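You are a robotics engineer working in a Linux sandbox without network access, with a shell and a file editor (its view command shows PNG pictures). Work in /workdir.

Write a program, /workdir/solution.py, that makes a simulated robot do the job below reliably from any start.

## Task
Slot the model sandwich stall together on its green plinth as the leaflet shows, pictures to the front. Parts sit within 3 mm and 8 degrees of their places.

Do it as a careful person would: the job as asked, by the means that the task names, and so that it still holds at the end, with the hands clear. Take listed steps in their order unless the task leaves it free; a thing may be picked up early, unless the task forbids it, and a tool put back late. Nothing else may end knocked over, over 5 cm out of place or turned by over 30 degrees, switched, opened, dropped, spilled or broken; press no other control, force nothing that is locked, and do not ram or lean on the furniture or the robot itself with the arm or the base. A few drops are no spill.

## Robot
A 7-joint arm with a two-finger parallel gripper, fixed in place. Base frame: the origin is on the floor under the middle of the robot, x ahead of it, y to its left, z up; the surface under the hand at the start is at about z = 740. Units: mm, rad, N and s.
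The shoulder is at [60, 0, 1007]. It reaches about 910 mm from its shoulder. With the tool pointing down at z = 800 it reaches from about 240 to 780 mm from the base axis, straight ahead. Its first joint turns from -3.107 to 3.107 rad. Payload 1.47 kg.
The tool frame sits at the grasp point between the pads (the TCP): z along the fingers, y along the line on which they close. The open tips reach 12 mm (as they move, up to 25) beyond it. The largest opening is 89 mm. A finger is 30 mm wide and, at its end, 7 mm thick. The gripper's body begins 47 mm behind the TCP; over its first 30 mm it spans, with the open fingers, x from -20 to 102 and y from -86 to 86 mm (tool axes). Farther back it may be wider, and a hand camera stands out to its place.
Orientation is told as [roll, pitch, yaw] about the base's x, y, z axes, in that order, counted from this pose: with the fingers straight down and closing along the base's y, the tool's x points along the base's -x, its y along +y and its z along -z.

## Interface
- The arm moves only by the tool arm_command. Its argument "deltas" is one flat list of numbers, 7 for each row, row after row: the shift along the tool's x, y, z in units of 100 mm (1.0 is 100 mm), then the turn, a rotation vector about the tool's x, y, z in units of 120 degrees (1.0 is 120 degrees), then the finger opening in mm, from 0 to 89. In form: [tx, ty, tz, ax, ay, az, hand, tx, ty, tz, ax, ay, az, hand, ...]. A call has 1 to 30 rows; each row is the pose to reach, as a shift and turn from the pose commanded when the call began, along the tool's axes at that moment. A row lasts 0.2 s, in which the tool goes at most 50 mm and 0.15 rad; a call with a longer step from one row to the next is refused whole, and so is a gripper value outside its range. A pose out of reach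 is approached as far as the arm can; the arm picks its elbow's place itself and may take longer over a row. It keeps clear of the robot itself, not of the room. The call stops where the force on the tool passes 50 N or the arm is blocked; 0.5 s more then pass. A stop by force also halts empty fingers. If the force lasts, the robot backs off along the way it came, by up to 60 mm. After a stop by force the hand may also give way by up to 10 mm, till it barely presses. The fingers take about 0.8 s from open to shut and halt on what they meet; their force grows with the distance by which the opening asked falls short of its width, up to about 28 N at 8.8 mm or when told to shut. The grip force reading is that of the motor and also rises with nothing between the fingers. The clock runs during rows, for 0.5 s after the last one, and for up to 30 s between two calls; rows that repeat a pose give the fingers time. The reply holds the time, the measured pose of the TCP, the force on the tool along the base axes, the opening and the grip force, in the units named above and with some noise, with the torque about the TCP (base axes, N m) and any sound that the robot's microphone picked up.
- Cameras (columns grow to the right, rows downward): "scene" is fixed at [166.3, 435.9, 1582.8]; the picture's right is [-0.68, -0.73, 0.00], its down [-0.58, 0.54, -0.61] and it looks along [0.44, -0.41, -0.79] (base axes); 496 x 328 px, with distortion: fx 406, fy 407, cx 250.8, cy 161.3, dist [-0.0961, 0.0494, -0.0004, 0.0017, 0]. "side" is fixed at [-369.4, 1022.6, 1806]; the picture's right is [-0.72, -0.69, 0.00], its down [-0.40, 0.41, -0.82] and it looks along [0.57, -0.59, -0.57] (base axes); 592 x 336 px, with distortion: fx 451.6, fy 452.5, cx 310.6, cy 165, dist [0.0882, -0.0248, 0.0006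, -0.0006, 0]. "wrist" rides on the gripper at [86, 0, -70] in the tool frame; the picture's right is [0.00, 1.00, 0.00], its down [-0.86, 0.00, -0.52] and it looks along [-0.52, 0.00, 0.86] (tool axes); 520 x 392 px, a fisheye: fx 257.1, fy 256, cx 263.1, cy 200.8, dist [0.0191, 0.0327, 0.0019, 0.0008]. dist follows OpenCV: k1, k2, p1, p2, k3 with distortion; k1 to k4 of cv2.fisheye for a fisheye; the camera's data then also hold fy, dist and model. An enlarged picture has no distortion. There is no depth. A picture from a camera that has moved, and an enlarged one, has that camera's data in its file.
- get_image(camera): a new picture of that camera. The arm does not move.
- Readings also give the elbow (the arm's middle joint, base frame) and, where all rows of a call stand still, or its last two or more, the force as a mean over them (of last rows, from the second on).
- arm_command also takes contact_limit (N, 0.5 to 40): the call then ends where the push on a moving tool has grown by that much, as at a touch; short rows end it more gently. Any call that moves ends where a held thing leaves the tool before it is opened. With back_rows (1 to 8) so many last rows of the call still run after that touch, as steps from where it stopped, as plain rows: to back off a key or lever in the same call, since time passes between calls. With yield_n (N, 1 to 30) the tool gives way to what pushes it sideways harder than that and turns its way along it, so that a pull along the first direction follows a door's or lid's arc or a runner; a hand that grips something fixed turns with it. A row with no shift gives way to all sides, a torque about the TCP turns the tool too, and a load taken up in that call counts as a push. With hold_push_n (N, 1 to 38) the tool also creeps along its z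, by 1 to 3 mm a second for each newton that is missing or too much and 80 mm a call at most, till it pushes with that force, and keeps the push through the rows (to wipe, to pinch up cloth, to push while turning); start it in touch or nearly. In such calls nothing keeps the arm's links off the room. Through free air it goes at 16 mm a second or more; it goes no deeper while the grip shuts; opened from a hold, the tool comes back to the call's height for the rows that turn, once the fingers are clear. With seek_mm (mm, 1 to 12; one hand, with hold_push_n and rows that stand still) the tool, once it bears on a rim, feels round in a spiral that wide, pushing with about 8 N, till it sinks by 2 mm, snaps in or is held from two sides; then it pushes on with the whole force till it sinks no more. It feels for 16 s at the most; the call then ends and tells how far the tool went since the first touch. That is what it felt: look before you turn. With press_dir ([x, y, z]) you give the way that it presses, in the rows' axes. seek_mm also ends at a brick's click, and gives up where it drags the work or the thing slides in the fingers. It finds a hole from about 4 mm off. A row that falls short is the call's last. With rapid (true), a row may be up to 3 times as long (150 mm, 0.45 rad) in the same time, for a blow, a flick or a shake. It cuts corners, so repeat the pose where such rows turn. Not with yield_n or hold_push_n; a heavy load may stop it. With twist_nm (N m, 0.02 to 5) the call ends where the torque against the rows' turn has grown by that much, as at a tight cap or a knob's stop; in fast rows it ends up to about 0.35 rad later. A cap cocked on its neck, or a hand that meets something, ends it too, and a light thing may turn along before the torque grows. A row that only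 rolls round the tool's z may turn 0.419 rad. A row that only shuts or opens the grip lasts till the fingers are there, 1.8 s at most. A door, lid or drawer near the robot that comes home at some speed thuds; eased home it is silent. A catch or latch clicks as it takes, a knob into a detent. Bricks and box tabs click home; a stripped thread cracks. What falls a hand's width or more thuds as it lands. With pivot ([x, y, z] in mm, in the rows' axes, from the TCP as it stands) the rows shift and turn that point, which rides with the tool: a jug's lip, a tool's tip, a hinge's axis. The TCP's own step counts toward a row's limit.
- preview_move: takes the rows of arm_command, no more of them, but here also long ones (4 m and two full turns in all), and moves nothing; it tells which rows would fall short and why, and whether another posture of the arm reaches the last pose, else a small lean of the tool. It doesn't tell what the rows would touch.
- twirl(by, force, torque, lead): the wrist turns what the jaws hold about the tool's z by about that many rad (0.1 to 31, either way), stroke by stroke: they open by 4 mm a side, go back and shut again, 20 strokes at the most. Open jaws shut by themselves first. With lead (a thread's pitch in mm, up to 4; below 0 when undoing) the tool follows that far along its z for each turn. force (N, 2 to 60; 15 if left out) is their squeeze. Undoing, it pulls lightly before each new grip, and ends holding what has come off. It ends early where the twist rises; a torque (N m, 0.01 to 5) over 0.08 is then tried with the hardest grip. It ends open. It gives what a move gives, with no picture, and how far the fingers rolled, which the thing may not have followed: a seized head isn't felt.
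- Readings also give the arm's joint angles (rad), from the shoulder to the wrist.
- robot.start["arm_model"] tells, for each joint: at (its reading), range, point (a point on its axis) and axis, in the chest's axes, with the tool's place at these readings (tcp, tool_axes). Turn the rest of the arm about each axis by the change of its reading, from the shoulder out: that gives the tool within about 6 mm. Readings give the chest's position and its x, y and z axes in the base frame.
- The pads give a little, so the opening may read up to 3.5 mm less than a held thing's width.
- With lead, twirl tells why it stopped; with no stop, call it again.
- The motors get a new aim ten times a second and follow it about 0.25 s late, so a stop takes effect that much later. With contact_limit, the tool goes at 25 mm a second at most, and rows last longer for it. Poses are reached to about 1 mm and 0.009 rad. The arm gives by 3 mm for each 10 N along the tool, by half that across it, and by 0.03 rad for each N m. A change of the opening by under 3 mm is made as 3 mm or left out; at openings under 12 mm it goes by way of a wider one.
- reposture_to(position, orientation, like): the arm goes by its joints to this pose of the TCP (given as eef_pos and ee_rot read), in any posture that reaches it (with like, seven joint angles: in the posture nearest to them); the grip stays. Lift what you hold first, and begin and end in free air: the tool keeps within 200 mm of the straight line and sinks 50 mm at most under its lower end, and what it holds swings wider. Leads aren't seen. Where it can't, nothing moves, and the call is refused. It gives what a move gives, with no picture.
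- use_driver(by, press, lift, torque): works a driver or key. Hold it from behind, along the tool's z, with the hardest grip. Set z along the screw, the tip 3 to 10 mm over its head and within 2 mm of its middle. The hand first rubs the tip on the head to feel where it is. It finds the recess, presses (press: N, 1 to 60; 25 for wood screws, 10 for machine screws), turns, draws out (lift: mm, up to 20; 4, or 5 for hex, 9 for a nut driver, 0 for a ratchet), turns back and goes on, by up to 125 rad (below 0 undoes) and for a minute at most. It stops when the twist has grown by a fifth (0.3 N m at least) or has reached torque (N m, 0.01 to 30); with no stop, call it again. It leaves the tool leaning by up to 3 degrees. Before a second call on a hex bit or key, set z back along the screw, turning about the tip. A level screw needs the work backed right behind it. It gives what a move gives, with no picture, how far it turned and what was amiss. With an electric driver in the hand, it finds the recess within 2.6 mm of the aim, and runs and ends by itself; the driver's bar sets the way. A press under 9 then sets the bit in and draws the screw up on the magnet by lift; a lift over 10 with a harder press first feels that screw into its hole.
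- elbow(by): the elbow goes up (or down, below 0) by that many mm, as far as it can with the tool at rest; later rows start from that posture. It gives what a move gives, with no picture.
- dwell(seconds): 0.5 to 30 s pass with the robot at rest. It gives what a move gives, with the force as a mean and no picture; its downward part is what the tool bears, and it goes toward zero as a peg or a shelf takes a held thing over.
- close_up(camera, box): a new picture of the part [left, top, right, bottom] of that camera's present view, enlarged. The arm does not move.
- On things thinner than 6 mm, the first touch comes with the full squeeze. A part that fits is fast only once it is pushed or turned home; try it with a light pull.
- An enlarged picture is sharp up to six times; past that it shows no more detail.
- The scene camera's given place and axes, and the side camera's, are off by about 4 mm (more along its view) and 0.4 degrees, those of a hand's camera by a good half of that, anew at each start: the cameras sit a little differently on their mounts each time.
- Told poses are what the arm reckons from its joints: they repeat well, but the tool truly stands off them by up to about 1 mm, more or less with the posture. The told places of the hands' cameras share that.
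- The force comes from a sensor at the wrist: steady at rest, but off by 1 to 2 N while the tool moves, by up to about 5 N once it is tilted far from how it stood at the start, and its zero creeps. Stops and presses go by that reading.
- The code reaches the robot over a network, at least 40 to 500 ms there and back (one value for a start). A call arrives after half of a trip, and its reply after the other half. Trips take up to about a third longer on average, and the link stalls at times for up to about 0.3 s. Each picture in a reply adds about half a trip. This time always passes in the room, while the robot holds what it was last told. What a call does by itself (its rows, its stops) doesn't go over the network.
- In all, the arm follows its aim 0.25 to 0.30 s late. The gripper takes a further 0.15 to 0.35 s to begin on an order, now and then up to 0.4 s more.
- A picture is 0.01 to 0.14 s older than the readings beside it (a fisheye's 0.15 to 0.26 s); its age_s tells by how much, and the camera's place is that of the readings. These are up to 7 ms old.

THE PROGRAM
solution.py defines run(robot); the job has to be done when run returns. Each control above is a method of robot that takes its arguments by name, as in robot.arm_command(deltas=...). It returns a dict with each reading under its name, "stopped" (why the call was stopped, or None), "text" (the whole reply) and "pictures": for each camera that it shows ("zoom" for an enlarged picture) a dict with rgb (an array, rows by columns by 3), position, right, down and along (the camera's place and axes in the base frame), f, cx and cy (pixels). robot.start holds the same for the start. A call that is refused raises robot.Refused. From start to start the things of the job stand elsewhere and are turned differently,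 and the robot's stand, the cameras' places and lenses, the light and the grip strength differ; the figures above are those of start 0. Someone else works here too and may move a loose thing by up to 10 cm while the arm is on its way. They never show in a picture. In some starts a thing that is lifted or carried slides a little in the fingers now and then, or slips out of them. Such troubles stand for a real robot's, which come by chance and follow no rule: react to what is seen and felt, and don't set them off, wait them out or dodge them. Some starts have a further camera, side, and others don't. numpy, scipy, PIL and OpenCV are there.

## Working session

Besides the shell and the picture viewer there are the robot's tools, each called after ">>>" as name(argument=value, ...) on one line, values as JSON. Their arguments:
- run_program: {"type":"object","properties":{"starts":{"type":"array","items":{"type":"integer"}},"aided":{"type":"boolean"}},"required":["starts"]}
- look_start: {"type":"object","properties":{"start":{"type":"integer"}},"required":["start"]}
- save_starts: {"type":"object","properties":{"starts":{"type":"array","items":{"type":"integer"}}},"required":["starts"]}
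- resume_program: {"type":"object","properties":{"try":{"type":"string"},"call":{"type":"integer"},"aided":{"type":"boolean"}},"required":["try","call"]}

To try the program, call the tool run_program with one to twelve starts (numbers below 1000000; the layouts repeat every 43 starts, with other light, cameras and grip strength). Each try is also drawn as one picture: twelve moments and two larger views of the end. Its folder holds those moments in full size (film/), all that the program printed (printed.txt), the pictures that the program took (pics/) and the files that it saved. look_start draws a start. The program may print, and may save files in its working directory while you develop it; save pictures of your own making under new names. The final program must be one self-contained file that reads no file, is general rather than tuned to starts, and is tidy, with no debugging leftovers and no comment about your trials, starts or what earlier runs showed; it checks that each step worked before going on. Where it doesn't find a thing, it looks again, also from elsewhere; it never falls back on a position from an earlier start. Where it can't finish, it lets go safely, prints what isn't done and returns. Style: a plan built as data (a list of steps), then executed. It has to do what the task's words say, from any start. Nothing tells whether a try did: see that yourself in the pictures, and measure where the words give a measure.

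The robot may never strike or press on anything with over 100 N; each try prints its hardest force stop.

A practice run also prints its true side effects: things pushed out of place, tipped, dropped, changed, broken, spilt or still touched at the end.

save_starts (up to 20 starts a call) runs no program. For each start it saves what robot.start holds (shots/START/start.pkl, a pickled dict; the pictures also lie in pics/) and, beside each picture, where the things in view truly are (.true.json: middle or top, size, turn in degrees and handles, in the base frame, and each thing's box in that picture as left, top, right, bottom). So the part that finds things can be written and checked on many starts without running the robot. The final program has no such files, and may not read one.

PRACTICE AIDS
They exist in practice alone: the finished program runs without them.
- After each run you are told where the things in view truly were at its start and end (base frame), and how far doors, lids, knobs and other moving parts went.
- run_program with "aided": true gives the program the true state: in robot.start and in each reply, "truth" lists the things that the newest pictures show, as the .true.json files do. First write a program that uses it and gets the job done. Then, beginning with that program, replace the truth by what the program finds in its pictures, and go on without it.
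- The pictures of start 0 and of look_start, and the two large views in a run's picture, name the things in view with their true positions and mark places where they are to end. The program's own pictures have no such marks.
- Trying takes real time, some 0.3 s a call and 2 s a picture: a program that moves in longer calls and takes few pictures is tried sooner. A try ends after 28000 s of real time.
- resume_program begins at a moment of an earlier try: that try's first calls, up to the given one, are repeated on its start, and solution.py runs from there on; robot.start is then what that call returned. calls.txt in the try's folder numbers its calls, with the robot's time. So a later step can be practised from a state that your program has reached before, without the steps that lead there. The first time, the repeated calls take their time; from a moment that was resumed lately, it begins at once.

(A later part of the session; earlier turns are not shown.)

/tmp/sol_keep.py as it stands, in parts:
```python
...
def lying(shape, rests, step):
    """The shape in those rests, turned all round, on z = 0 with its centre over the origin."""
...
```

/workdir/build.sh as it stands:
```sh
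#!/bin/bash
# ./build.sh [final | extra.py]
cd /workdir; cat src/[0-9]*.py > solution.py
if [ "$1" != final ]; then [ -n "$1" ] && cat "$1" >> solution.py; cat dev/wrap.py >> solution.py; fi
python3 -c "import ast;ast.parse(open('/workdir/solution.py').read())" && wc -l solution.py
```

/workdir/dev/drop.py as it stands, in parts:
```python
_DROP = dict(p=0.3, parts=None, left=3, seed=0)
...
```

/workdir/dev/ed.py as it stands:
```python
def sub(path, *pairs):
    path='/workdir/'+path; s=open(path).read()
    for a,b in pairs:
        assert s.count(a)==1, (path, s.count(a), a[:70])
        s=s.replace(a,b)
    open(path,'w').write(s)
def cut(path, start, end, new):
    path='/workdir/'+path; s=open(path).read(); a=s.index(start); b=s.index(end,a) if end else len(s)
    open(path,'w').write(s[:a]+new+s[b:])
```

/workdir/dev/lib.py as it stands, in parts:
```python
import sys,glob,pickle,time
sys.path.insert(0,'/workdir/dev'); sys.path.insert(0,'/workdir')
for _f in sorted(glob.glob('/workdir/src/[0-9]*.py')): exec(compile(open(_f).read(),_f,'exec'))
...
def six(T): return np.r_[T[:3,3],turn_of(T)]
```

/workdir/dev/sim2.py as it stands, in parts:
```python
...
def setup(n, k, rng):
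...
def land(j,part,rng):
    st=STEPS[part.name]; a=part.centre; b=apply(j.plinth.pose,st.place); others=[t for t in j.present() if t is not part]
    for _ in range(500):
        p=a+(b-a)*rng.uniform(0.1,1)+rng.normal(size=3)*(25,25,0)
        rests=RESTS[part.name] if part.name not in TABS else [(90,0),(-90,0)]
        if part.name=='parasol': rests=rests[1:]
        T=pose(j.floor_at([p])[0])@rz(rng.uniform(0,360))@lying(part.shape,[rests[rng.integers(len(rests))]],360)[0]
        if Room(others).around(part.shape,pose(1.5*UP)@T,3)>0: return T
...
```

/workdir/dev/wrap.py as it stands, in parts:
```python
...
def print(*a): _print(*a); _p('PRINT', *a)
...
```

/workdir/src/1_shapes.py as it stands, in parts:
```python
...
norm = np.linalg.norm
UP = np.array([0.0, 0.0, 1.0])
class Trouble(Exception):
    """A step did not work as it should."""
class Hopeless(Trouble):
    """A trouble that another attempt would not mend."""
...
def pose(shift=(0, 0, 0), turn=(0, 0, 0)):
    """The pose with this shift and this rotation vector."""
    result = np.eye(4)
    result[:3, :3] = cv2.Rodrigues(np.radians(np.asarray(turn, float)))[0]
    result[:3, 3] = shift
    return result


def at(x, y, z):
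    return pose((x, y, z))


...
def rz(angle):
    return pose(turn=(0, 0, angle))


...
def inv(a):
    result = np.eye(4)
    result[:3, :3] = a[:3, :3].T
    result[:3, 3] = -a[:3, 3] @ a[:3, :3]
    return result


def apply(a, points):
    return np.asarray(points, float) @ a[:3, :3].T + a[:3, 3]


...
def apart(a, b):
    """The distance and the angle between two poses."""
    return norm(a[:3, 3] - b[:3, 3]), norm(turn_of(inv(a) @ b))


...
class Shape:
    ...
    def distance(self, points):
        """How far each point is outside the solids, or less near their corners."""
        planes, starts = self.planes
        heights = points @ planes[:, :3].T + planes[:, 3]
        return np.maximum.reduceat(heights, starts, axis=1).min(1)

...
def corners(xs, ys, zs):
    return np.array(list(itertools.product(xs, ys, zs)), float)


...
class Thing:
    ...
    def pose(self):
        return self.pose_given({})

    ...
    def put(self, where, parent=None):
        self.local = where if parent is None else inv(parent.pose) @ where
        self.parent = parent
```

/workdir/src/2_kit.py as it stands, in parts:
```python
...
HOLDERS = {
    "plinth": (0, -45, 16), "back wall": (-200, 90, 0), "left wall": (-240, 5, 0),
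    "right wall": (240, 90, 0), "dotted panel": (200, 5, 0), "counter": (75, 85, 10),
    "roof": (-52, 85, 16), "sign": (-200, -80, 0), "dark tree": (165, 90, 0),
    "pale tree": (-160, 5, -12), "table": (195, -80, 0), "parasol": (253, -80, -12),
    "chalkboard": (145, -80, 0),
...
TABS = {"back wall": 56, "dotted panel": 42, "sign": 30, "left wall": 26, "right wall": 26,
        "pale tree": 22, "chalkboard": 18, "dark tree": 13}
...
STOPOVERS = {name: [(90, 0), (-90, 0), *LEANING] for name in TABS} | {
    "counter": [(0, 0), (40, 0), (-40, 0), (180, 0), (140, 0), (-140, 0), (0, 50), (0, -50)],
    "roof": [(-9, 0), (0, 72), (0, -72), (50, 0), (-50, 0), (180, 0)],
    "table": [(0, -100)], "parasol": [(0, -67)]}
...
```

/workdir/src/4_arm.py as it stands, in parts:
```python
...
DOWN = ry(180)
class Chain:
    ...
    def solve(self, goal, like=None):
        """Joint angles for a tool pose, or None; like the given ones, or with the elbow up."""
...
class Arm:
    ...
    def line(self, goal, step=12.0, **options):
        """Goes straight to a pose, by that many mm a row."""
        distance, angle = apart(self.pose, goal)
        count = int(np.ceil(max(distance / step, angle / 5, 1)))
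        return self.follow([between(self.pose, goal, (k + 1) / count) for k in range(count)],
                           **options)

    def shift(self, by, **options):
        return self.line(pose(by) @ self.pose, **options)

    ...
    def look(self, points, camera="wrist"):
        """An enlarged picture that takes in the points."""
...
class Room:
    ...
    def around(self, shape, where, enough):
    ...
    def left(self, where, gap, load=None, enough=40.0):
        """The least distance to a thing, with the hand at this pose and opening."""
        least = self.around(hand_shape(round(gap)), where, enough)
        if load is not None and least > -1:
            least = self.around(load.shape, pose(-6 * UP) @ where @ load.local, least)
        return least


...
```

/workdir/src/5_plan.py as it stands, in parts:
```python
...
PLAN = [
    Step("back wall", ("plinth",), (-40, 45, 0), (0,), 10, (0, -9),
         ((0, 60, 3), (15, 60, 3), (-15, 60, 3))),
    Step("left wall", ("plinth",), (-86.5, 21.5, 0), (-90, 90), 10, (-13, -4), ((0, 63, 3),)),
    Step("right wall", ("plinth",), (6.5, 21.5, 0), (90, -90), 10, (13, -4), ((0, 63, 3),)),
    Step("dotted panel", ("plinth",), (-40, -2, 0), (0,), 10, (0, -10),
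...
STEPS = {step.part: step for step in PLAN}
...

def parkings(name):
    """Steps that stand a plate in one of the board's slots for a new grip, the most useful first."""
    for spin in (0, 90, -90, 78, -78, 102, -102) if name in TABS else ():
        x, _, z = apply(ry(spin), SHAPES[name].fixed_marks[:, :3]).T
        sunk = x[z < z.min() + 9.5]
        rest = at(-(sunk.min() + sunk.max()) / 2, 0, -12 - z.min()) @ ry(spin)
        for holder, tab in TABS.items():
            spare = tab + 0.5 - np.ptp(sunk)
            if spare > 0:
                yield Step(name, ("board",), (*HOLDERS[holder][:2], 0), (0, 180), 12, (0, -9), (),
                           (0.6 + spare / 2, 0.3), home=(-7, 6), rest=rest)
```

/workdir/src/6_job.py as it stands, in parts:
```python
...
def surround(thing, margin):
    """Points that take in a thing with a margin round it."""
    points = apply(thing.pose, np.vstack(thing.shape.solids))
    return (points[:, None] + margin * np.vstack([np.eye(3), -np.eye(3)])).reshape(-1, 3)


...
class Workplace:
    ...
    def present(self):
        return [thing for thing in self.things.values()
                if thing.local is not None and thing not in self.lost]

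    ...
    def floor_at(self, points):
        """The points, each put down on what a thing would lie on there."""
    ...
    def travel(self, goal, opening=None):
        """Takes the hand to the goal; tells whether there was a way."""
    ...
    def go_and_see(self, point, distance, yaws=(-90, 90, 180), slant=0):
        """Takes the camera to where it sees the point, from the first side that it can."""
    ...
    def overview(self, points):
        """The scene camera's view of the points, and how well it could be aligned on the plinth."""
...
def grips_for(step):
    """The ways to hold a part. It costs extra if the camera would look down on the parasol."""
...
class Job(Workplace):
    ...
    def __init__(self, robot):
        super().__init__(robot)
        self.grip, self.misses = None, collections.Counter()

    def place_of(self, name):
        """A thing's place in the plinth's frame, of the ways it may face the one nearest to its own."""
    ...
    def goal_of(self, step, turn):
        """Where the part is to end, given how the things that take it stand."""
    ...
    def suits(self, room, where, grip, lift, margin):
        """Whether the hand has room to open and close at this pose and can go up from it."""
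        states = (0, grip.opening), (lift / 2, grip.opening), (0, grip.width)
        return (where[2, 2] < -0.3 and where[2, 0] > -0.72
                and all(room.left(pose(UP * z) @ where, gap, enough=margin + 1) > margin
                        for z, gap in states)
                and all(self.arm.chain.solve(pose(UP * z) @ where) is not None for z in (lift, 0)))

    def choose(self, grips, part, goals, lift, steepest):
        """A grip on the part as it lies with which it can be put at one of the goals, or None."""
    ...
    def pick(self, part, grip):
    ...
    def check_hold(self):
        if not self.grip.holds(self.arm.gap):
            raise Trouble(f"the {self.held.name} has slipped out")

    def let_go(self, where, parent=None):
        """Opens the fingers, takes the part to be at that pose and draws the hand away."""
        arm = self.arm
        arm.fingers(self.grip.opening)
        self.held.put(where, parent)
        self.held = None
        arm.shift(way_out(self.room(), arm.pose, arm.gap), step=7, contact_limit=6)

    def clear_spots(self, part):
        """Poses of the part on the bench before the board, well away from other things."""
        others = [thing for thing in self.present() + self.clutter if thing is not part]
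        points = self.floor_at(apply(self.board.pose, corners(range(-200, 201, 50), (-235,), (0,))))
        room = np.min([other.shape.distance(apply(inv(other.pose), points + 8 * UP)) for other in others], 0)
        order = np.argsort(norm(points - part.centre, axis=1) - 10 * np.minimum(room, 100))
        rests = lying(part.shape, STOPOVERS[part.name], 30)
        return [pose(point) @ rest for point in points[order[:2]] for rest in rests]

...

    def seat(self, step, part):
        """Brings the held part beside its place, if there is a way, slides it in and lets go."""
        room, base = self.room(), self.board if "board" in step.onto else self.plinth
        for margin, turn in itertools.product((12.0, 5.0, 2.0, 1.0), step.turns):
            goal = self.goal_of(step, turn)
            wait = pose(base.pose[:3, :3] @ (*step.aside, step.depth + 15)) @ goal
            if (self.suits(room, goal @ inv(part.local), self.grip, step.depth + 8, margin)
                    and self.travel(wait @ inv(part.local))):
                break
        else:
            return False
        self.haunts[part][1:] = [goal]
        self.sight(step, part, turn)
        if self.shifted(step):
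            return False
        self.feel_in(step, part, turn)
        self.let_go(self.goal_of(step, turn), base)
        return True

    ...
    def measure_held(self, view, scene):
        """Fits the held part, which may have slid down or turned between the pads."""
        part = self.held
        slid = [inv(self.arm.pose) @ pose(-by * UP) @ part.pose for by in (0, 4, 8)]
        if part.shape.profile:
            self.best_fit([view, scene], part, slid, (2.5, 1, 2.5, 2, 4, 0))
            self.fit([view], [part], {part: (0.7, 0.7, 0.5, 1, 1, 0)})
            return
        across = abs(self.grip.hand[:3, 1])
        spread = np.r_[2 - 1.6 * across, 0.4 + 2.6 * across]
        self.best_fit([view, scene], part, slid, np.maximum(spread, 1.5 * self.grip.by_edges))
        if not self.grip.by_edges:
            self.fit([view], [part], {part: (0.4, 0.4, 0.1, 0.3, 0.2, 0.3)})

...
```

```bash
cd /workdir && cat dev/sim.py dev/sim2.py dev/drop.py dev/wrap.py dev/tr.sh dev/ed.py
```

```text
# kinematic dry run: no pictures, fits are skipped
from lib import *
import copy
class Fake:
    class Refused(Exception): pass
    def __init__(s,n):
        s.start=pickle.load(open(f'/workdir/shots/{n}/start.pkl','rb')); s.ch=Chain(s.start); s.T=s.ch.tool.copy(); s.g=89; s.q=np.array(s.start['joint angles']); s.rows=0; s.calls=0; s.width=0
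    def arm_command(s,deltas,**k):
        d=np.array(deltas).reshape(-1,7); assert len(d)<=30; s.rows+=len(d); s.calls+=1
        P=[s.T]+[s.T@pose(r[:3]*100,r[3:6]*120) for r in d]
        for a,b in zip(P,P[1:]): x,y=apart(a,b); assert x<50 and y<8.59,(x,y)
        s.T=P[-1]; s.g=max(d[-1,6],s.width if d[-1,6]<s.width else 0); q=s.q
        for p in P[1:]:
            q2=s.ch.solve(p,q)
            if q2 is None: print('   (no ik)',six(p@DOWN),q); break
            q=q2
        s.q=q
        if abs(q[[2,4,6]]).max()>3.03 or q[3]>2.9: print('   (joint limit)',q)
        return {'eef_pos':s.T[:3,3],'ee_rot':Rotation.from_matrix((s.T@DOWN)[:3,:3]).as_euler('xyz'),'finger_gap':s.g,'joint angles':s.q,'ft_force':[0,0,0],'stopped':None,'grip_force':0}
def setup(n,seed=0):
    r=Fake(n); j=Job(r); tr={t['name']:t for t in truth(n)}; c=tr['model chalkboard']['centre']
    j.board.put(at(c[0]+80,c[1]+145,756)@rz(-90)); rng=np.random.default_rng(n+seed)
    for k,p in HOLDERS.items(): j.things[k].put(j.board.pose@at(*p),None if k=='plinth' else j.board)
    for k in ('table','parasol'):
        t=tr.get('model '+k); th=j.things[k]
        if t and t['tilt']:
            best=[]
            for yaw in rng.permutation(np.arange(0,360,5)):
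                T=pose(t['centre'])@rz(yaw)@rx(t['tilt'])@pose(-th.shape.centre); P=apply(T,th.shape.skin)
                best.append((min(0,j.board.shape.distance(apply(inv(j.board.pose),P)).min()+1.5),len(best),T))
            th.put(max(best,key=lambda b:b[:2])[2])
    j.fit=lambda *a,**k:1.0; j.arm.look=lambda *a,**k:None
    def find(t):
        tilt={'table':76,'parasol':67}[t.name]; z=t.pose[:3,2]; yaw=np.degrees(np.arctan2(z[1],z[0]))+90
        t.put(pose(j.floor_at([t.centre])[0])@rz(yaw)@lying(t.shape,[tilt],360)[0]); j.lost.discard(t)
        assert j.go_and_see(t.centre,200,(180,135,-135))
    j.find=find
    def feel(step,part,turn): j.arm.line(j.goal_of(step,turn)@inv(part.local))
    j.feel_in=feel
    return r,j
if __name__=='__main__':
  V='-v' in sys.argv; L='-l' in sys.argv
  for n in [int(a) for a in sys.argv[1:] if a[0]!='-']:
    r,j=setup(n); print('== start',n,j.board.pose[:2,3]); pk=j.pick; out=[]
    def pick(part,grip):
        r.width=grip.width; out.extend([part.name,round(angle_between(part.pose[:3,2],UP)),'grip',six(grip.hand@DOWN).round(0),'lean',round(angle_between((part.pose@grip.hand)[:3,2],-UP))]); pk(part,grip)
    j.pick=pick; rl=j.let_go
    def release(*a): out.extend(['place lean',round(angle_between(r.T[:3,2],-UP)),'room',round(j.room().left(r.T,j.grip.opening),1)]); rl(*a)
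    j.let_go=release
    for st in PLAN:
        t0=time.time(); r0=r.rows; out.clear(); part=j.things[st.part]
        if L and not part.shape.profile and st.part!='chalkboard':
            j.places[st.part]=at(*st.place)@rz(st.turns[0]); part.put(j.plinth.pose@j.places[st.part],j.plinth); continue
        try: j.fetch(st,part); j.seat(st,part)
        except Trouble as e: print(*out,'TROUBLE',e); break
        if V or part.shape.profile: print(*out,'rows',r.rows-r0,'cpu',round(time.time()-t0,1))
# kinematic dry run of drop recovery: python3 sim2.py N seed [parts]
from lib import *
from sim import Fake
import collections
def setup(n, k, rng):
    r=Fake(n); j=Job(r); c=[t for t in truth(n) if t['name']=='model chalkboard'][0]['centre']
    j.board.put(at(c[0]+80,c[1]+145,756)@rz(-90))
    for name,p in HOLDERS.items(): j.things[name].put(j.board.pose@at(*p),None if name=='plinth' else j.board)
    for st in PLAN[:k]: j.things[st.part].put(j.plinth.pose@at(*st.place)@rz(st.turns[0]),j.plinth)
    j.fit=lambda *a,**k:1.0; j.arm.look=lambda *a,**k:None; j.overview=lambda *a:(None,1); j.sight=lambda *a:None; j.check=lambda *a:None; j.measure_held=lambda *a:None
    j.arm.raise_elbow=lambda:None
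    j.feel_in=lambda step,part,turn: j.arm.line(j.goal_of(step,turn)@inv(part.local))
    j.reach_down=lambda way,grip: j.arm.shift(way*0.95)
    return r,j
def land(j,part,rng):
    st=STEPS[part.name]; a=part.centre; b=apply(j.plinth.pose,st.place); others=[t for t in j.present() if t is not part]
    for _ in range(500):
        p=a+(b-a)*rng.uniform(0.1,1)+rng.normal(size=3)*(25,25,0)
        rests=RESTS[part.name] if part.name not in TABS else [(90,0),(-90,0)]
        if part.name=='parasol': rests=rests[1:]
        T=pose(j.floor_at([p])[0])@rz(rng.uniform(0,360))@lying(part.shape,[rests[rng.integers(len(rests))]],360)[0]
        if Room(others).around(part.shape,pose(1.5*UP)@T,3)>0: return T
def settle(j,part):
    if part.centre[2]>j.floor_at([part.centre])[0][2]+12 and part.name in TABS and abs(part.pose[2,1])<0.2: return
    best=min(((apart(T,part.pose)[1],i,T) for i,T in enumerate(lying(part.shape,RESTS[part.name]+[(-90,0)]*(part.name in TABS),3))))[2]
    part.put(pose(j.floor_at([part.centre])[0])@best)
if __name__=='__main__':
  N,seed=int(sys.argv[1]),int(sys.argv[2]); names=[s.part for s in PLAN if len(sys.argv)<4 or any(a in s.part for a in sys.argv[3:])]
  for name in names:
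    res=collections.Counter(); t0=time.time()
    for i in range(N):
        rng=np.random.default_rng([seed,i,len(name)]); n=int(rng.integers(43)); st=STEPS[name]; r,j=setup(n,PLAN.index(st),rng); part=j.things[name]
        part.put(land(j,part,rng)); T0=part.pose; log=[]
        j.go_and_see(part.centre,230)
        def find(t): settle(j,t); j.lost.discard(t); j.go_and_see(t.centre,230,(180,135,-135)); t.name=='counter' and j.tell_face([],t,None)
        j.find=find; pk,lg=j.pick,j.let_go
        def pick(p,g): r.width=g.width; log.append('E' if g.by_edges else 'F'); pk(p,g)
        def let_go(w,parent=None): log.append({None:'d',j.board:'p',j.plinth:'!'}[parent]); lg(w,parent)
        j.pick,j.let_go=pick,let_go
        if name=='counter': j.tell_face([],part,None)
        try: j.do(st)
        except Trouble as e: log.append('<'+str(e)[:22]+'>'); print('   ',name,'layout',n,'i',i,six(inv(j.board.pose)@T0).round(0),apply(inv(j.board.pose),apply(T0,part.shape.centre)).round(0),''.join(log))
        res[''.join(log)]+=1
    print(name,dict(res),round(time.time()-t0),flush=True)

_DROP = dict(p=0.3, parts=None, left=3, seed=0)
def _inject(job, part, rng):
    arm = job.arm; f0 = arm.follow
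    def follow(path, **k):
        del arm.follow
        far = [k for k, p in enumerate(path) if k and norm((p - path[0])[:2, 3]) > 8] or [len(path) - 1]
        n = max(0, rng.choice(far) - 2); a = max(0, n - 6)
        if a: f0(path[:a], rest=0)
        back, deltas = inv(arm.pose), []
        for k in range(a, min(len(path), n + 5)):
            step = back @ path[k]; deltas += [*step[:3, 3] / 100, *turn_of(step) / 120, arm.gap + 4 if k >= n else 0]
        arm.read(arm.robot.arm_command(deltas=[float(d) for d in deltas]))
        _p('INJECT DROP', part.name, part.centre); arm.fingers(0); arm.stopped = 'dropped for practice'; return False
    arm.follow = follow
def _rng(job): return _DROP.setdefault('rng', np.random.default_rng(int(abs(job.arm.lenses['scene']['f'] * 1000 + _DROP['seed']))))
_seat0 = Job.deliver
def _seat(self, step, part):
    rng = _rng(self)
    if (part.name in _DROP['parts'] if _DROP['parts'] else rng.random() < _DROP['p']) and _DROP['left'] > 0 and part.name not in _DROP.setdefault('done', set()):
        _DROP['left'] -= 1; _DROP['done'].add(part.name); _inject(self, part, rng)
    return _seat0(self, step, part)
Job.deliver = _seat


# ======== development wrapper (never in the final file)
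import pickle as _pk, time as _tm, traceback as _tb
np.set_printoptions(precision=2, suppress=True, linewidth=200)
_print = print
_LOG = []; _S = {'n': 0, 't': 0}
def _six(T): return np.r_[T[:3, 3], turn_of(T)]
def _p(*a):
    with open('trace.txt', 'a') as f: _print(f"[{_S['n']} {_S['t']:.0f}]", *a, file=f)
def _snap(things, view): return {t.name: view.where(t).copy() for t in things if t.local is not None}
_fit0 = fit
def fit(views, shown, free, things):
    before = {t: t.local.copy() for t in free}
    things0 = things; things = list(things) + [t for t in shown if t not in things]
    pre = [(_snap(things + [v.camera], v)) for v in views]
    q = _fit0(views, shown, free, things0)
    k = len(_LOG)
    _LOG.append(dict(views=[v.idx for v in views], shown=[t.name for t in shown], free={t.name: s for t, s in free.items()},
                     pre=pre, post=[_snap(things + [v.camera], v) for v in views], q=q, call=_S['n']))
    _p(f"  fit#{k} v{[v.idx for v in views]} q={q:.2f}", *[f"{t.name}:{_six(inv(pose(pivot_of(t))) @ inv(before[t]) @ t.local @ pose(pivot_of(t)))}" for t in free])
    return q
_VIEWS = []
_vi = View.__init__
def _vinit(self, picture, camera, hand):
    _vi(self, picture, camera, hand); self.idx = len(_VIEWS)
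    _VIEWS.append(dict(lens=dict(picture), camera=camera.name, campose=camera.pose.copy(), hand=hand.pose.copy(), gap=_S.get('gap', 89), truth=_S.get('truth'), call=_S['n']))
View.__init__ = _vinit
def _truth(T):
    job = _S.get('job'); T = T['things'] if isinstance(T, dict) else T; out = []
    for t in T:
        if 'centre' not in t or 'yaw' not in t: continue
        c = np.array(t['centre'])
        near = [x for x in job.present() if x.name.split()[-1] in t['name'].split() and (x.name.split()[0] in t['name'] or 'side wall' in t['name'] and x.name != 'back wall')] if job else []
        if not near: continue
        x = min(near, key=lambda x: norm(x.centre - c)); e = x.centre - c
        if x is job.held or norm(e) > 3.5 and x.name != 'board': out.append(f"{x.name}{'*' * (x is job.held)} true{c} y{t['yaw']} t{t.get('tilt')} err{e.round(1)}")
    if out: _p('   TRUTH', '; '.join(out))
class _Robot:
    def __init__(s, r): s.r = r; s.start = r.start; s.Refused = r.Refused
    def __getattr__(s, name):
        f = getattr(s.r, name)
        def call(**k):
            _S['n'] += 1; L = f(**k)
            if 'time' in L: _S['t'] = L['time']
            if L.get('truth') and name == 'close_up': _truth(L['truth']); _S['truth'] = L['truth']
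            if 'eef_pos' in L:
                _S['gap'] = L['finger_gap']; d = k.get('deltas', [0] * 7)
                _p('@' + name[:3], len(d) // 7, *[f'{a[:4]}={b}' for a, b in k.items() if a != 'deltas'], np.array(L['eef_pos']), np.degrees(L['ee_rot']).round(1), 'F', np.array(L['ft_force']), 'g', L['finger_gap'], L['grip_force'], 'j3', L['joint angles'][2], (L['stopped'] or '')[:60],
                   ' | '.join(l for l in L['text'].split('\n') if not l.startswith(('time', 'eef', 'ee_', 'ft_', 'moment', 'finger_', 'grip_', 'joint', 'elbow', 'chest', 'mean', 'stopped', 'truth', 'stops so')))[:200])
            return L
        return call
def _trace(cls, name, show):
    f = getattr(cls, name)
    def g(self, *a, **k):
        _p('>>', name, *[getattr(x, 'part', getattr(x, 'name', '')) for x in a][:1]); t0 = _tm.process_time()
        r = f(self, *a, **k)
        if show: _p('<<', name, show(self, r, *a), f'cpu {_tm.process_time() - t0:.1f}')
        return r
    setattr(cls, name, g)
_trace(Workplace, 'calibrate', lambda s, r: (_six(inv(s.arm.mount) @ s.wrist.local), _six(s.plinth.pose)))
_trace(Job, 'choose', lambda s, r, *a: r and (_six(r.hand @ DOWN), r.width))
_lg = Job.let_go
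def _letgo(self, where, *a): _p('   let go: off', _six(inv(where) @ self.held.pose)); return _lg(self, where, *a)
Job.let_go = _letgo
for _n in ('pick', 'put_down', 'check', 'recover', 'sight'): _trace(Job, _n, None)
_trace(Workplace, 'find', lambda s, r, t, *g: (t.centre, round(angle_between(t.pose[:3, 2], UP)), [(c.centre[:2].round(), round(c.shape.radius)) for c in s.clutter]))
_trace(Workplace, 'examine', lambda s, r, t, p, *g: (p, r))
_cr = Workplace.credence
def _cred(self, views, thing): r = _cr(self, views, thing); _p(f'    fit# credence {r:.2f}', thing.centre, round(angle_between(thing.pose[:3, 2], UP))); return r
Workplace.credence = _cred
_pt = pattern
def pattern(view, thing, others): r = _pt(view, thing, others); _p('    PATTERN', thing.name, view.idx, np.round(r, 3)); return r
def print(*a): _print(*a); _p('PRINT', *a)
_ji = Job.__init__
def _jinit(self, robot): _ji(self, robot); _S['job'] = self
Job.__init__ = _jinit
_fi = Job.feel_in
def _feel(self, step, part, turn, *a):
    rd = self.arm.read; skin = apply(step.rest, part.shape.skin)
    lead = skin[skin[:, 2] < skin[:, 2].min() + 0.5].mean(0) if step.depth < 30 else 36 * UP
    def read(L): rd(L); _p('    off' + '!' * bool(L['stopped']), _six(pose(-lead) @ step.rest @ inv(self.goal_of(step, turn)) @ part.pose @ inv(step.rest) @ pose(lead)))
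    self.arm.read = read
    try: return _fi(self, step, part, turn, *a)
    finally: del self.arm.read
Job.feel_in = _feel
_SNAPS = []
def _state(job):
    arm = job.arm
    return dict(call=_S['n'], things={n: (t.local is not None and t.local.copy(), t.parent and t.parent.name) for n, t in job.things.items()},
                lost=[t.name for t in job.lost], held=job.held and job.held.name, grip=job.grip and vars(job.grip), haunts={t.name: list(h) for t, h in job.haunts.items()},
                clutter=[c.shape.solids for c in job.clutter], hand=arm.pose.copy(), joints=arm.joints.copy(), gap=arm.gap, opening=arm.opening, wrist=job.wrist.local.copy(),
                trim=arm.trim, scene=arm.cameras['scene'].local, earlier=[(v.idx, {t.name: p for t, p in v.known.items()}) for v in job.earlier])
def _resume(robot, run, k):
    import glob
    L = _pk.load(open(glob.glob(f'/workdir/runs/{run}*')[0] + '/log.pkl', 'rb')); s = L['snaps'][k]; now = robot.start
    robot.start = L['start']; job = Job(robot); arm = job.arm; T = job.things | {'hand': job.hand, 'surroundings': job.surroundings}
    for n, (loc, par) in s['things'].items(): T[n].local = None if loc is False else loc; T[n].parent = T.get(par)
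    job.lost = {T[n] for n in s['lost']}; job.held = T.get(s['held']); job.grip = s['grip'] and Grip(**s['grip'])
    job.haunts = {T[n]: h for n, h in s['haunts'].items()}; job.clutter = [Thing('clutter', Shape(c), np.eye(4)) for c in s['clutter']]
    arm.opening = s['opening']; job.wrist.local = s['wrist']; arm.trim = s.get('trim', np.eye(4)); arm.cameras['scene'].local = s.get('scene', arm.cameras['scene'].local)
    for i, known in s.get('earlier', []):
        v = View(L['views'][i]['lens'], job.wrist, job.hand); v.known = {T[n]: p for n, p in known.items()}; v.hand_shape = hand_shape(round(L['views'][i]['gap'])); job.earlier.append(v)
    arm.hand.local = s['hand']; arm.read(robot.dwell(seconds=0.5)); return job
def _snapshot(name):
    f = getattr(Job, name)
    def g(self, *a, **k):
        _SNAPS.append(_state(self) | dict(what=name)); _p(f'snap#{len(_SNAPS) - 1}', name); return f(self, *a, **k)
    setattr(Job, name, g)
for _n in ('fetch', 'deliver', 'withdraw'): _snapshot(_n)
_run0 = run
def run(robot):
    try: _run0(_Robot(robot))
    except BaseException: _print(_tb.format_exc()[-300:]); _p(_tb.format_exc())
    finally:
        _pk.dump(dict(fits=_LOG, views=_VIEWS, snaps=_SNAPS, start={k: v for k, v in robot.start.items() if k != 'truth'}), open('log.pkl', 'wb')); print('calls', _S['n'], 'time', _S['t'], 'pics', len(_VIEWS), 'cpu', round(_tm.process_time()))
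#!/bin/bash
# tr.sh RUN [from-regex] [n] : short trace
grep -v "fit#" /workdir/runs/$1*/trace.txt | grep -v "    off" | awk "/${2:-INJECT|left the tool}/{f=1} f" | grep -v ">> choose\|>> examine\|choose None" | cut -c1-170 | { if [ "$4" = a ]; then cat; else grep -v "@arm"; fi; } | head -${3:-60}
def sub(path, *pairs):
    path='/workdir/'+path; s=open(path).read()
    for a,b in pairs:
        assert s.count(a)==1, (path, s.count(a), a[:70])
        s=s.replace(a,b)
    open(path,'w').write(s)
def cut(path, start, end, new):
    path='/workdir/'+path; s=open(path).read(); a=s.index(start); b=s.index(end,a) if end else len(s)
    open(path,'w').write(s[:a]+new+s[b:])
```

```bash
cd /workdir && cat > /tmp/e.py <<'EOF'
import sys; sys.path.insert(0,'/workdir/dev')
from ed import *
cut('src/6_job.py','    def clear_spots(self, part):','    def seat(self, step, part):','''    def untried(self, part, goals):
        """Those of the goals that are unlike the poses from which no grip let the part go in."""
        return [goal for goal in goals
                if all(max(np.divide(apart(goal, old), (100, 35))) > 1 for old in self.dead_ends[part])]

    def clear_spots(self, part):
        """For each stopover, poses of the part on the bench before the board, away from other things."""
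        others = [thing for thing in self.present() + self.clutter if thing is not part]
        points = self.floor_at(apply(self.board.pose, corners(range(-200, 201, 50), (-235,), (0,))))
        room = np.min([other.shape.distance(apply(inv(other.pose), points + 8 * UP)) for other in others], 0)
        order = np.argsort(norm(points - part.centre, axis=1) - 10 * np.minimum(room, 100))
        for stopover in STOPOVERS[part.name]:
            rests = lying(part.shape, [stopover], 30)
            yield self.untried(part, [pose(point) @ rest for point in points[order[:2]] for rest in rests])

    def put_down(self, part):
        """Lowers the held part at the first clear spot that suits, till it touches."""
        arm, room = self.arm, self.room()
        spots = [spot for spots in self.clear_spots(part)
                 for spot in sorted(spots, key=lambda spot: apart(spot, part.pose)[1])]
        for margin, spot in itertools.product((2.0, 0.0), spots):
            goal = pose(4 * UP) @ spot @ inv(part.local)
            if self.suits(room, goal, self.grip, 21, margin) and self.travel(pose(21 * UP) @ goal):
                break
        else:
            raise Trouble(f"there is no place to put the {part.name} down")
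        arm.line(pose(8 * UP) @ goal)
        self.check_hold()
        near = surround(part, 12)
        self.measure_held(arm.look(near), self.overview(np.vstack([near, surround(self.plinth, 0)]))[0])
        arm.shift(-22 * UP, step=2, contact_limit=2, rest=0)
        self.check_hold()
        self.let_go(pose((part.centre - apply(spot, part.shape.centre)) * (1, 1, 0)) @ spot)

    def free_slots(self, part):
        """The steps that stand the part in a free slot of the board, in a way not yet tried."""
        room = self.room(part)
        for parking in parkings(part.name):
            goal = self.goal_of(parking, 0)
            if self.untried(part, [goal]) and room.around(part.shape, pose(15 * UP) @ goal, 3) > 1:
                yield parking

    def errands(self, step, part):
        """Goals for the part, with the lift and the lean that they allow: its place, then stopovers."""
        yield [self.goal_of(step, turn) for turn in step.turns], step.depth + 8, 56
        self.dead_ends[part].append(part.pose)
        for parking in self.free_slots(part):
            yield [self.goal_of(parking, turn) for turn in parking.turns], parking.depth + 8, 56
        for spots in filter(None, self.clear_spots(part)):
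            yield spots, 25, 72

    def fetch(self, step, part):
        """Takes the part so that it can go in, or else so that it can be put down for a new grip."""
        for errand in self.errands(step, part):
            grip = self.choose(grips_for(step), part, *errand)
            if grip is not None:
                return self.pick(part, grip)
        raise Hopeless(f"there is no way to hold the {part.name}")

    def deliver(self, step, part):
        """Fits the held part, or else leaves it where it can be taken with a better grip."""
        if not any(self.seat(joint, part) for joint in itertools.chain([step], self.free_slots(part))):
            self.put_down(part)

''')
sub('src/6_job.py',('''        self.grip, self.misses = None, collections.Counter()
''','''        self.grip, self.misses = None, collections.Counter()
        self.dead_ends = collections.defaultdict(list)
'''),('for by in (0, 4, 8)]','for by in (0, 4, 8, 13)]'))
sub('dev/sim.py',("if q2 is None: print('   (no ik)',six(p@DOWN),q); break","if q2 is None: s.noik=getattr(s,'noik',0)+1; break"),("print('   (joint limit)',q)","s.lim=getattr(s,'lim',0)+1"))
sub('dev/sim2.py',("part.put(land(j,part,rng)); T0=part.pose; log=[]","part.put(land(j,part,rng)); T0=part.pose; log=[]\n        if os.environ.get('I') and i!=int(os.environ['I']): continue"),("import collections","import collections, os"),
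("lg(w,parent)","lg(w,parent); os.environ.get('I') and print(log[-2:],six(inv(j.board.pose)@w).round(0),'grip',six(j.grip.hand).round(0),r.q)"))
EOF
python3 /tmp/e.py && ./build.sh && cat dev/lib.py && cd dev && (timeout 500 python3 sim2.py 12 1 roof > /tmp/o1.txt 2>&1 & timeout 500 python3 sim2.py 12 1 sign dark > /tmp/o2.txt 2>&1; wait; cat /tmp/o1.txt /tmp/o2.txt | cut -c1-220)
```

```text
2035 solution.py
import sys,glob,pickle,time
sys.path.insert(0,'/workdir/dev'); sys.path.insert(0,'/workdir')
for _f in sorted(glob.glob('/workdir/src/[0-9]*.py')): exec(compile(open(_f).read(),_f,'exec'))
from show import load,pic,mosaic
from tru import truth
np.set_printoptions(precision=2,suppress=True,linewidth=170)
def overlay(view,shown,things,scale=1):
    im=cv2.resize(view.rgb.astype(np.uint8),None,fx=scale,fy=scale,interpolation=cv2.INTER_CUBIC)
    for t in shown:
        p,w,d=view.marks(t,things,400)
        if not len(p): continue
        o,s,g=view.edges_across(p,w,d,4); wt=matches(o,s,np.zeros(len(p)),2.0)[0]
        for u,k in zip(view.project(p),wt):
            cv2.circle(im,tuple(np.rint(((u+.5)*scale-.5)*16).astype(int)),18,(0,255,255) if k>.3 else (255,0,255),-1,cv2.LINE_AA,4)
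    return im
def six(T): return np.r_[T[:3,3],turn_of(T)]
roof {'EdF!': 4, 'EdEdF!': 4, 'F!': 4} 58
    sign layout 34 i 3 [-149.  -76.    2.   60.   82.   82.] [-138.  -73.    2.] EdEpEpFpFpFpFpFp<no grip on the sign le>
    sign layout 41 i 6 [-138.  -55.    2.   87.  -27.  -27.] [-144.  -64.    2.] EpEpFpFpFpFpFpFp<no grip on the sign le>
sign {'E!': 3, 'EpFpF!': 3, 'EdEpEpFpFpFpFpFp<no grip on the sign le>': 1, 'EpF!': 4, 'EpEpFpFpFpFpFpFp<no grip on the sign le>': 1} 171
    dark tree layout 40 i 9 [ 79.  26.   2.  60. -82. -82.] [50. 36.  2.] <there is no way to hol>
dark tree {'EpF!': 2, 'EdEpF!': 6, 'EdEdEpF!': 2, 'E!': 1, '<there is no way to hol>': 1} 131
```

```bash
cd /workdir/dev && (I=6 timeout 500 python3 sim2.py 12 1 sign > /tmp/o1.txt 2>&1 & I=3 timeout 500 python3 sim2.py 12 1 sign > /tmp/o2.txt 2>&1; wait; cat /tmp/o1.txt /tmp/o2.txt | cut -c1-220)
```

```text
['E', 'p'] [-200.   90.   -2.    0.    0.  180.] grip [ -0.  27.  35. 109. 109. -31.] [ 0.45  0.8   0.15  1.46 -0.82  0.53 -1.96]
['E', 'p'] [-184.   90.   19. -127.    0.  127.] grip [ -30.   32.   16.  -42.  101. -101.] [ 0.46  0.73  0.15  1.59 -1.38  0.47  1.71]
['F', 'p'] [-184.   90.   19. -127.    0.  127.] grip [-15.   0.  12.   0.  60.   0.] [0.28 1.14 0.15 0.81 0.42 1.06 1.72]
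['F', 'p'] [-184.   90.   19. -127.    0.  127.] grip [-15.   0.  12.   0.  60.   0.] [0.28 1.14 0.15 0.81 0.42 1.06 1.72]
['F', 'p'] [-184.   90.   19. -127.    0.  127.] grip [-15.   0.  12.   0.  60.   0.] [0.28 1.14 0.15 0.81 0.42 1.06 1.72]
['F', 'p'] [-184.   90.   19. -127.    0.  127.] grip [-15.   0.  12.   0.  60.   0.] [0.28 1.14 0.15 0.81 0.42 1.06 1.72]
['F', 'p'] [-184.   90.   19. -127.    0.  127.] grip [-15.   0.  12.   0.  60.   0.] [0.28 1.14 0.15 0.81 0.42 1.06 1.72]
['F', 'p'] [-184.   90.   19. -127.    0.  127.] grip [-15.   0.  12.   0.  60.   0.] [0.28 1.14 0.15 0.81 0.42 1.06 1.72]
    sign layout 41 i 6 [-138.  -55.    2.   87.  -27.  -27.] [-144.  -64.    2.] EpEpFpFpFpFpFpFp<no grip on the sign le>
sign {'EpEpFpFpFpFpFpFp<no grip on the sign le>': 1} 43
['E', 'd'] [-160. -240.  -14.   52.   91.   91.] grip [  0.  25.  10.  69.  69. -69.] [ 1.21  0.24 -0.55  2.35  0.23  0.59 -1.61]
['E', 'p'] [-200.   90.   -2.    0.    0.  180.] grip [ -0.  27.  35. 109. 109. -31.] [ 0.97  0.81 -0.55  1.66  0.19  0.3  -2.65]
['E', 'p'] [-184.   90.   19. -127.    0.  127.] grip [ -30.   32.   16.  -42.  101. -101.] [ 0.93  0.72 -0.55  1.77 -0.92  0.09  1.52]
['F', 'p'] [-184.   90.   19. -127.    0.  127.] grip [-36.   0.   7.   0.  75.   0.] [ 0.51  1.18 -0.55  0.64  0.78  1.36  1.71]
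['F', 'p'] [-184.   90.   19. -127.    0.  127.] grip [-36.   0.   7.   0.  75.   0.] [ 0.51  1.18 -0.55  0.64  0.78  1.36  1.71]
['F', 'p'] [-184.   90.   19. -127.    0.  127.] grip [-36.   0.   7.   0.  75.   0.] [ 0.51  1.18 -0.55  0.64  0.78  1.36  1.71]
['F', 'p'] [-184.   90.   19. -127.    0.  127.] grip [-36.   0.   7.   0.  75.   0.] [ 0.51  1.18 -0.55  0.64  0.78  1.36  1.71]
['F', 'p'] [-184.   90.   19. -127.    0.  127.] grip [-36.   0.   7.   0.  75.   0.] [ 0.51  1.18 -0.55  0.64  0.78  1.36  1.71]
    sign layout 34 i 3 [-149.  -76.    2.   60.   82.   82.] [-138.  -73.    2.] EdEpEpFpFpFpFpFp<no grip on the sign le>
sign {'EdEpEpFpFpFpFpFp<no grip on the sign le>': 1} 37
```

```bash
cd /workdir && cat > /tmp/e.py <<'EOF'
import sys; sys.path.insert(0,'/workdir/dev')
from ed import *
sub('src/6_job.py',('''        return [goal for goal in goals
                if all(max(np.divide(apart(goal, old), (100, 35))) > 1 for old in self.dead_ends[part])]
''','''        old = [where @ rz(turn) for where in self.dead_ends[part] for turn in (0, 180)]
        return [goal for goal in goals if all(max(np.divide(apart(goal, o), (80, 35))) > 1 for o in old)]
'''),('''        for parking in parkings(part.name):
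''','''        slots = sorted(TABS, key=lambda name: norm(apply(self.board.pose, HOLDERS[name])[:2]))
        for parking in parkings(part.name, slots):
'''))
sub('src/5_plan.py',('def parkings(name):','def parkings(name, slots):'),('''        for holder, tab in TABS.items():
            spare = tab + 0.5''','''        for holder in slots:
            spare = TABS[holder] + 0.5'''))
EOF
python3 /tmp/e.py && cat > /tmp/d.py <<'EOF'
_DROP.update(p=0.35, left=4, seed=1)
EOF
cat dev/drop.py /tmp/d.py > /tmp/dd.py && ./build.sh /tmp/dd.py && cd dev && (timeout 200 python3 sim2.py 12 1 sign 2>&1 | cut -c1-220)
```

```text
2060 solution.py
    sign layout 41 i 6 [-138.  -55.    2.   87.  -27.  -27.] [-144.  -64.    2.] EpEdEpEdEpEdEpEd<no grip on the sign le>
sign {'E!': 3, 'EpF!': 7, 'EdEpEpF!': 1, 'EpEdEpEdEpEdEpEd<no grip on the sign le>': 1} 108
```

```bash
cd /workdir/dev && (I=6 timeout 500 python3 sim2.py 12 1 sign  | cut -c1-220)
```

```text
['E', 'p'] [-200.  -80.   -2.    0.    0.  180.] grip [ -0.  28.  32. 105. 105. -36.] [ 0.6   0.43  0.15  2.06 -1.35  0.49 -1.23]
['E', 'd'] [-200. -246.  -14.    0.  127.  127.] grip [  0.  25.  24.  69. -69.  69.] [ 0.65  0.41  0.15  2.06 -0.09  0.68  0.85]
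['E', 'p'] [-200.  -80.   -2.    0.    0.  180.] grip [ -0.  28.  32. 105. 105. -36.] [ 0.6   0.43  0.15  2.06 -1.35  0.49 -1.23]
['E', 'd'] [-210. -240.  -14.   52.   91.   91.] grip [  0.  25.  24.  69. -69.  69.] [ 0.64  0.37  0.15  2.11 -0.09  0.66  1.89]
['E', 'p'] [-200.  -80.   -2.    0.    0.  180.] grip [ -0.  28.  32. 105. 105. -36.] [ 0.6   0.43  0.15  2.06 -1.35  0.49 -1.23]
['E', 'd'] [-190. -240.  -14.   52.  -91.  -91.] grip [  0.  25.  24.  69. -69.  69.] [ 0.67  0.42  0.15  2.04 -0.09  0.69 -0.17]
['E', 'p'] [-200.  -80.   -2.    0.    0.  180.] grip [  -0.   29.   29.  101. -101.   42.] [ 0.64  0.44  0.15  2.09 -1.61  0.57  2.18]
['E', 'd'] [-190. -230.  -14.   81.  -47.  -47.] grip [  0.  25.  24.  69. -69.  69.] [ 0.69  0.39  0.15  2.08 -0.09  0.67 -1.2 ]
    sign layout 41 i 6 [-138.  -55.    2.   87.  -27.  -27.] [-144.  -64.    2.] EpEdEpEdEpEdEpEd<no grip on the sign le>
sign {'EpEdEpEdEpEdEpEd<no grip on the sign le>': 1} 39
```

```bash
cd /workdir/dev && cat > x.py <<'EOF'
from sim2 import *
rng=np.random.default_rng(0); st=STEPS['sign']; r,j=setup(41,PLAN.index(st),rng); part=j.things['sign']
part.put(j.board.pose@at(-200,-80,-2)@rz(180)); j.go_and_see(part.centre,230)
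print(j.board.pose[:3,3]); room=j.room(part); goal=j.goal_of(st,0)
for g in grips_for(st)[:42:3]:
    a=part.pose@g.hand; b=goal@g.hand
    print(six(g.hand@DOWN).round(0),j.suits(room,a,g,30,2),j.suits(room,b,g,18,2),round(room.left(a,g.opening),1),round(room.left(b,g.opening),1),j.arm.chain.solve(a) is not None,j.arm.chain.solve(b) is not None)
EOF
python3 x.py
```

```text
[645. 165. 756.]
[-13.   0.  31.   0. -50.   0.] False False -3.6 4.3 True True
[-12.  -0.  32. -69.  -0. 166.] False True -4.5 4.8 True True
[-10.   0.  34.   0. -35.   0.] True True 3.7 5.7 True True
[ -8.  -0.  35. -47.  -0. 174.] True True 4.3 6.3 True True
[ -6.   0.  36.   0. -20.   0.] True True 5.9 7.7 True True
[ -4.  -0.  36. -23.  -0. 178.] True True 6.8 8.8 True True
[-1.  0. 37.  0. -5.  0.] True True 8.9 10.7 True True
[  0.  -0.  37.   0.  -0. 180.] True True 10.0 12.0 True True
[ 3.  0. 37.  0. 10.  0.] True True 7.8 9.3 True True
[  4.  -0.  36.  23.   0. 178.] True True 6.8 8.8 True True
[ 7.  0. 35.  0. 25.  0.] True True 5.0 6.7 True True
[  8.  -0.  35.  47.   0. 174.] True True 4.3 6.3 True True
[11.  0. 33.  0. 40.  0.] False True 3.2 5.1 False True
[ 12.  -0.  32.  69.   0. 166.] False True 2.8 4.8 False True
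```

```bash
cd /workdir/dev && sed -i 's/\[0\]\[2\]+12 and/[0][2]+5 and/' sim2.py && (nohup python3 sim2.py 10 2 sign pale table parasol chalk > /tmp/o1.txt 2>&1 &)
```

```text
(no output)
```

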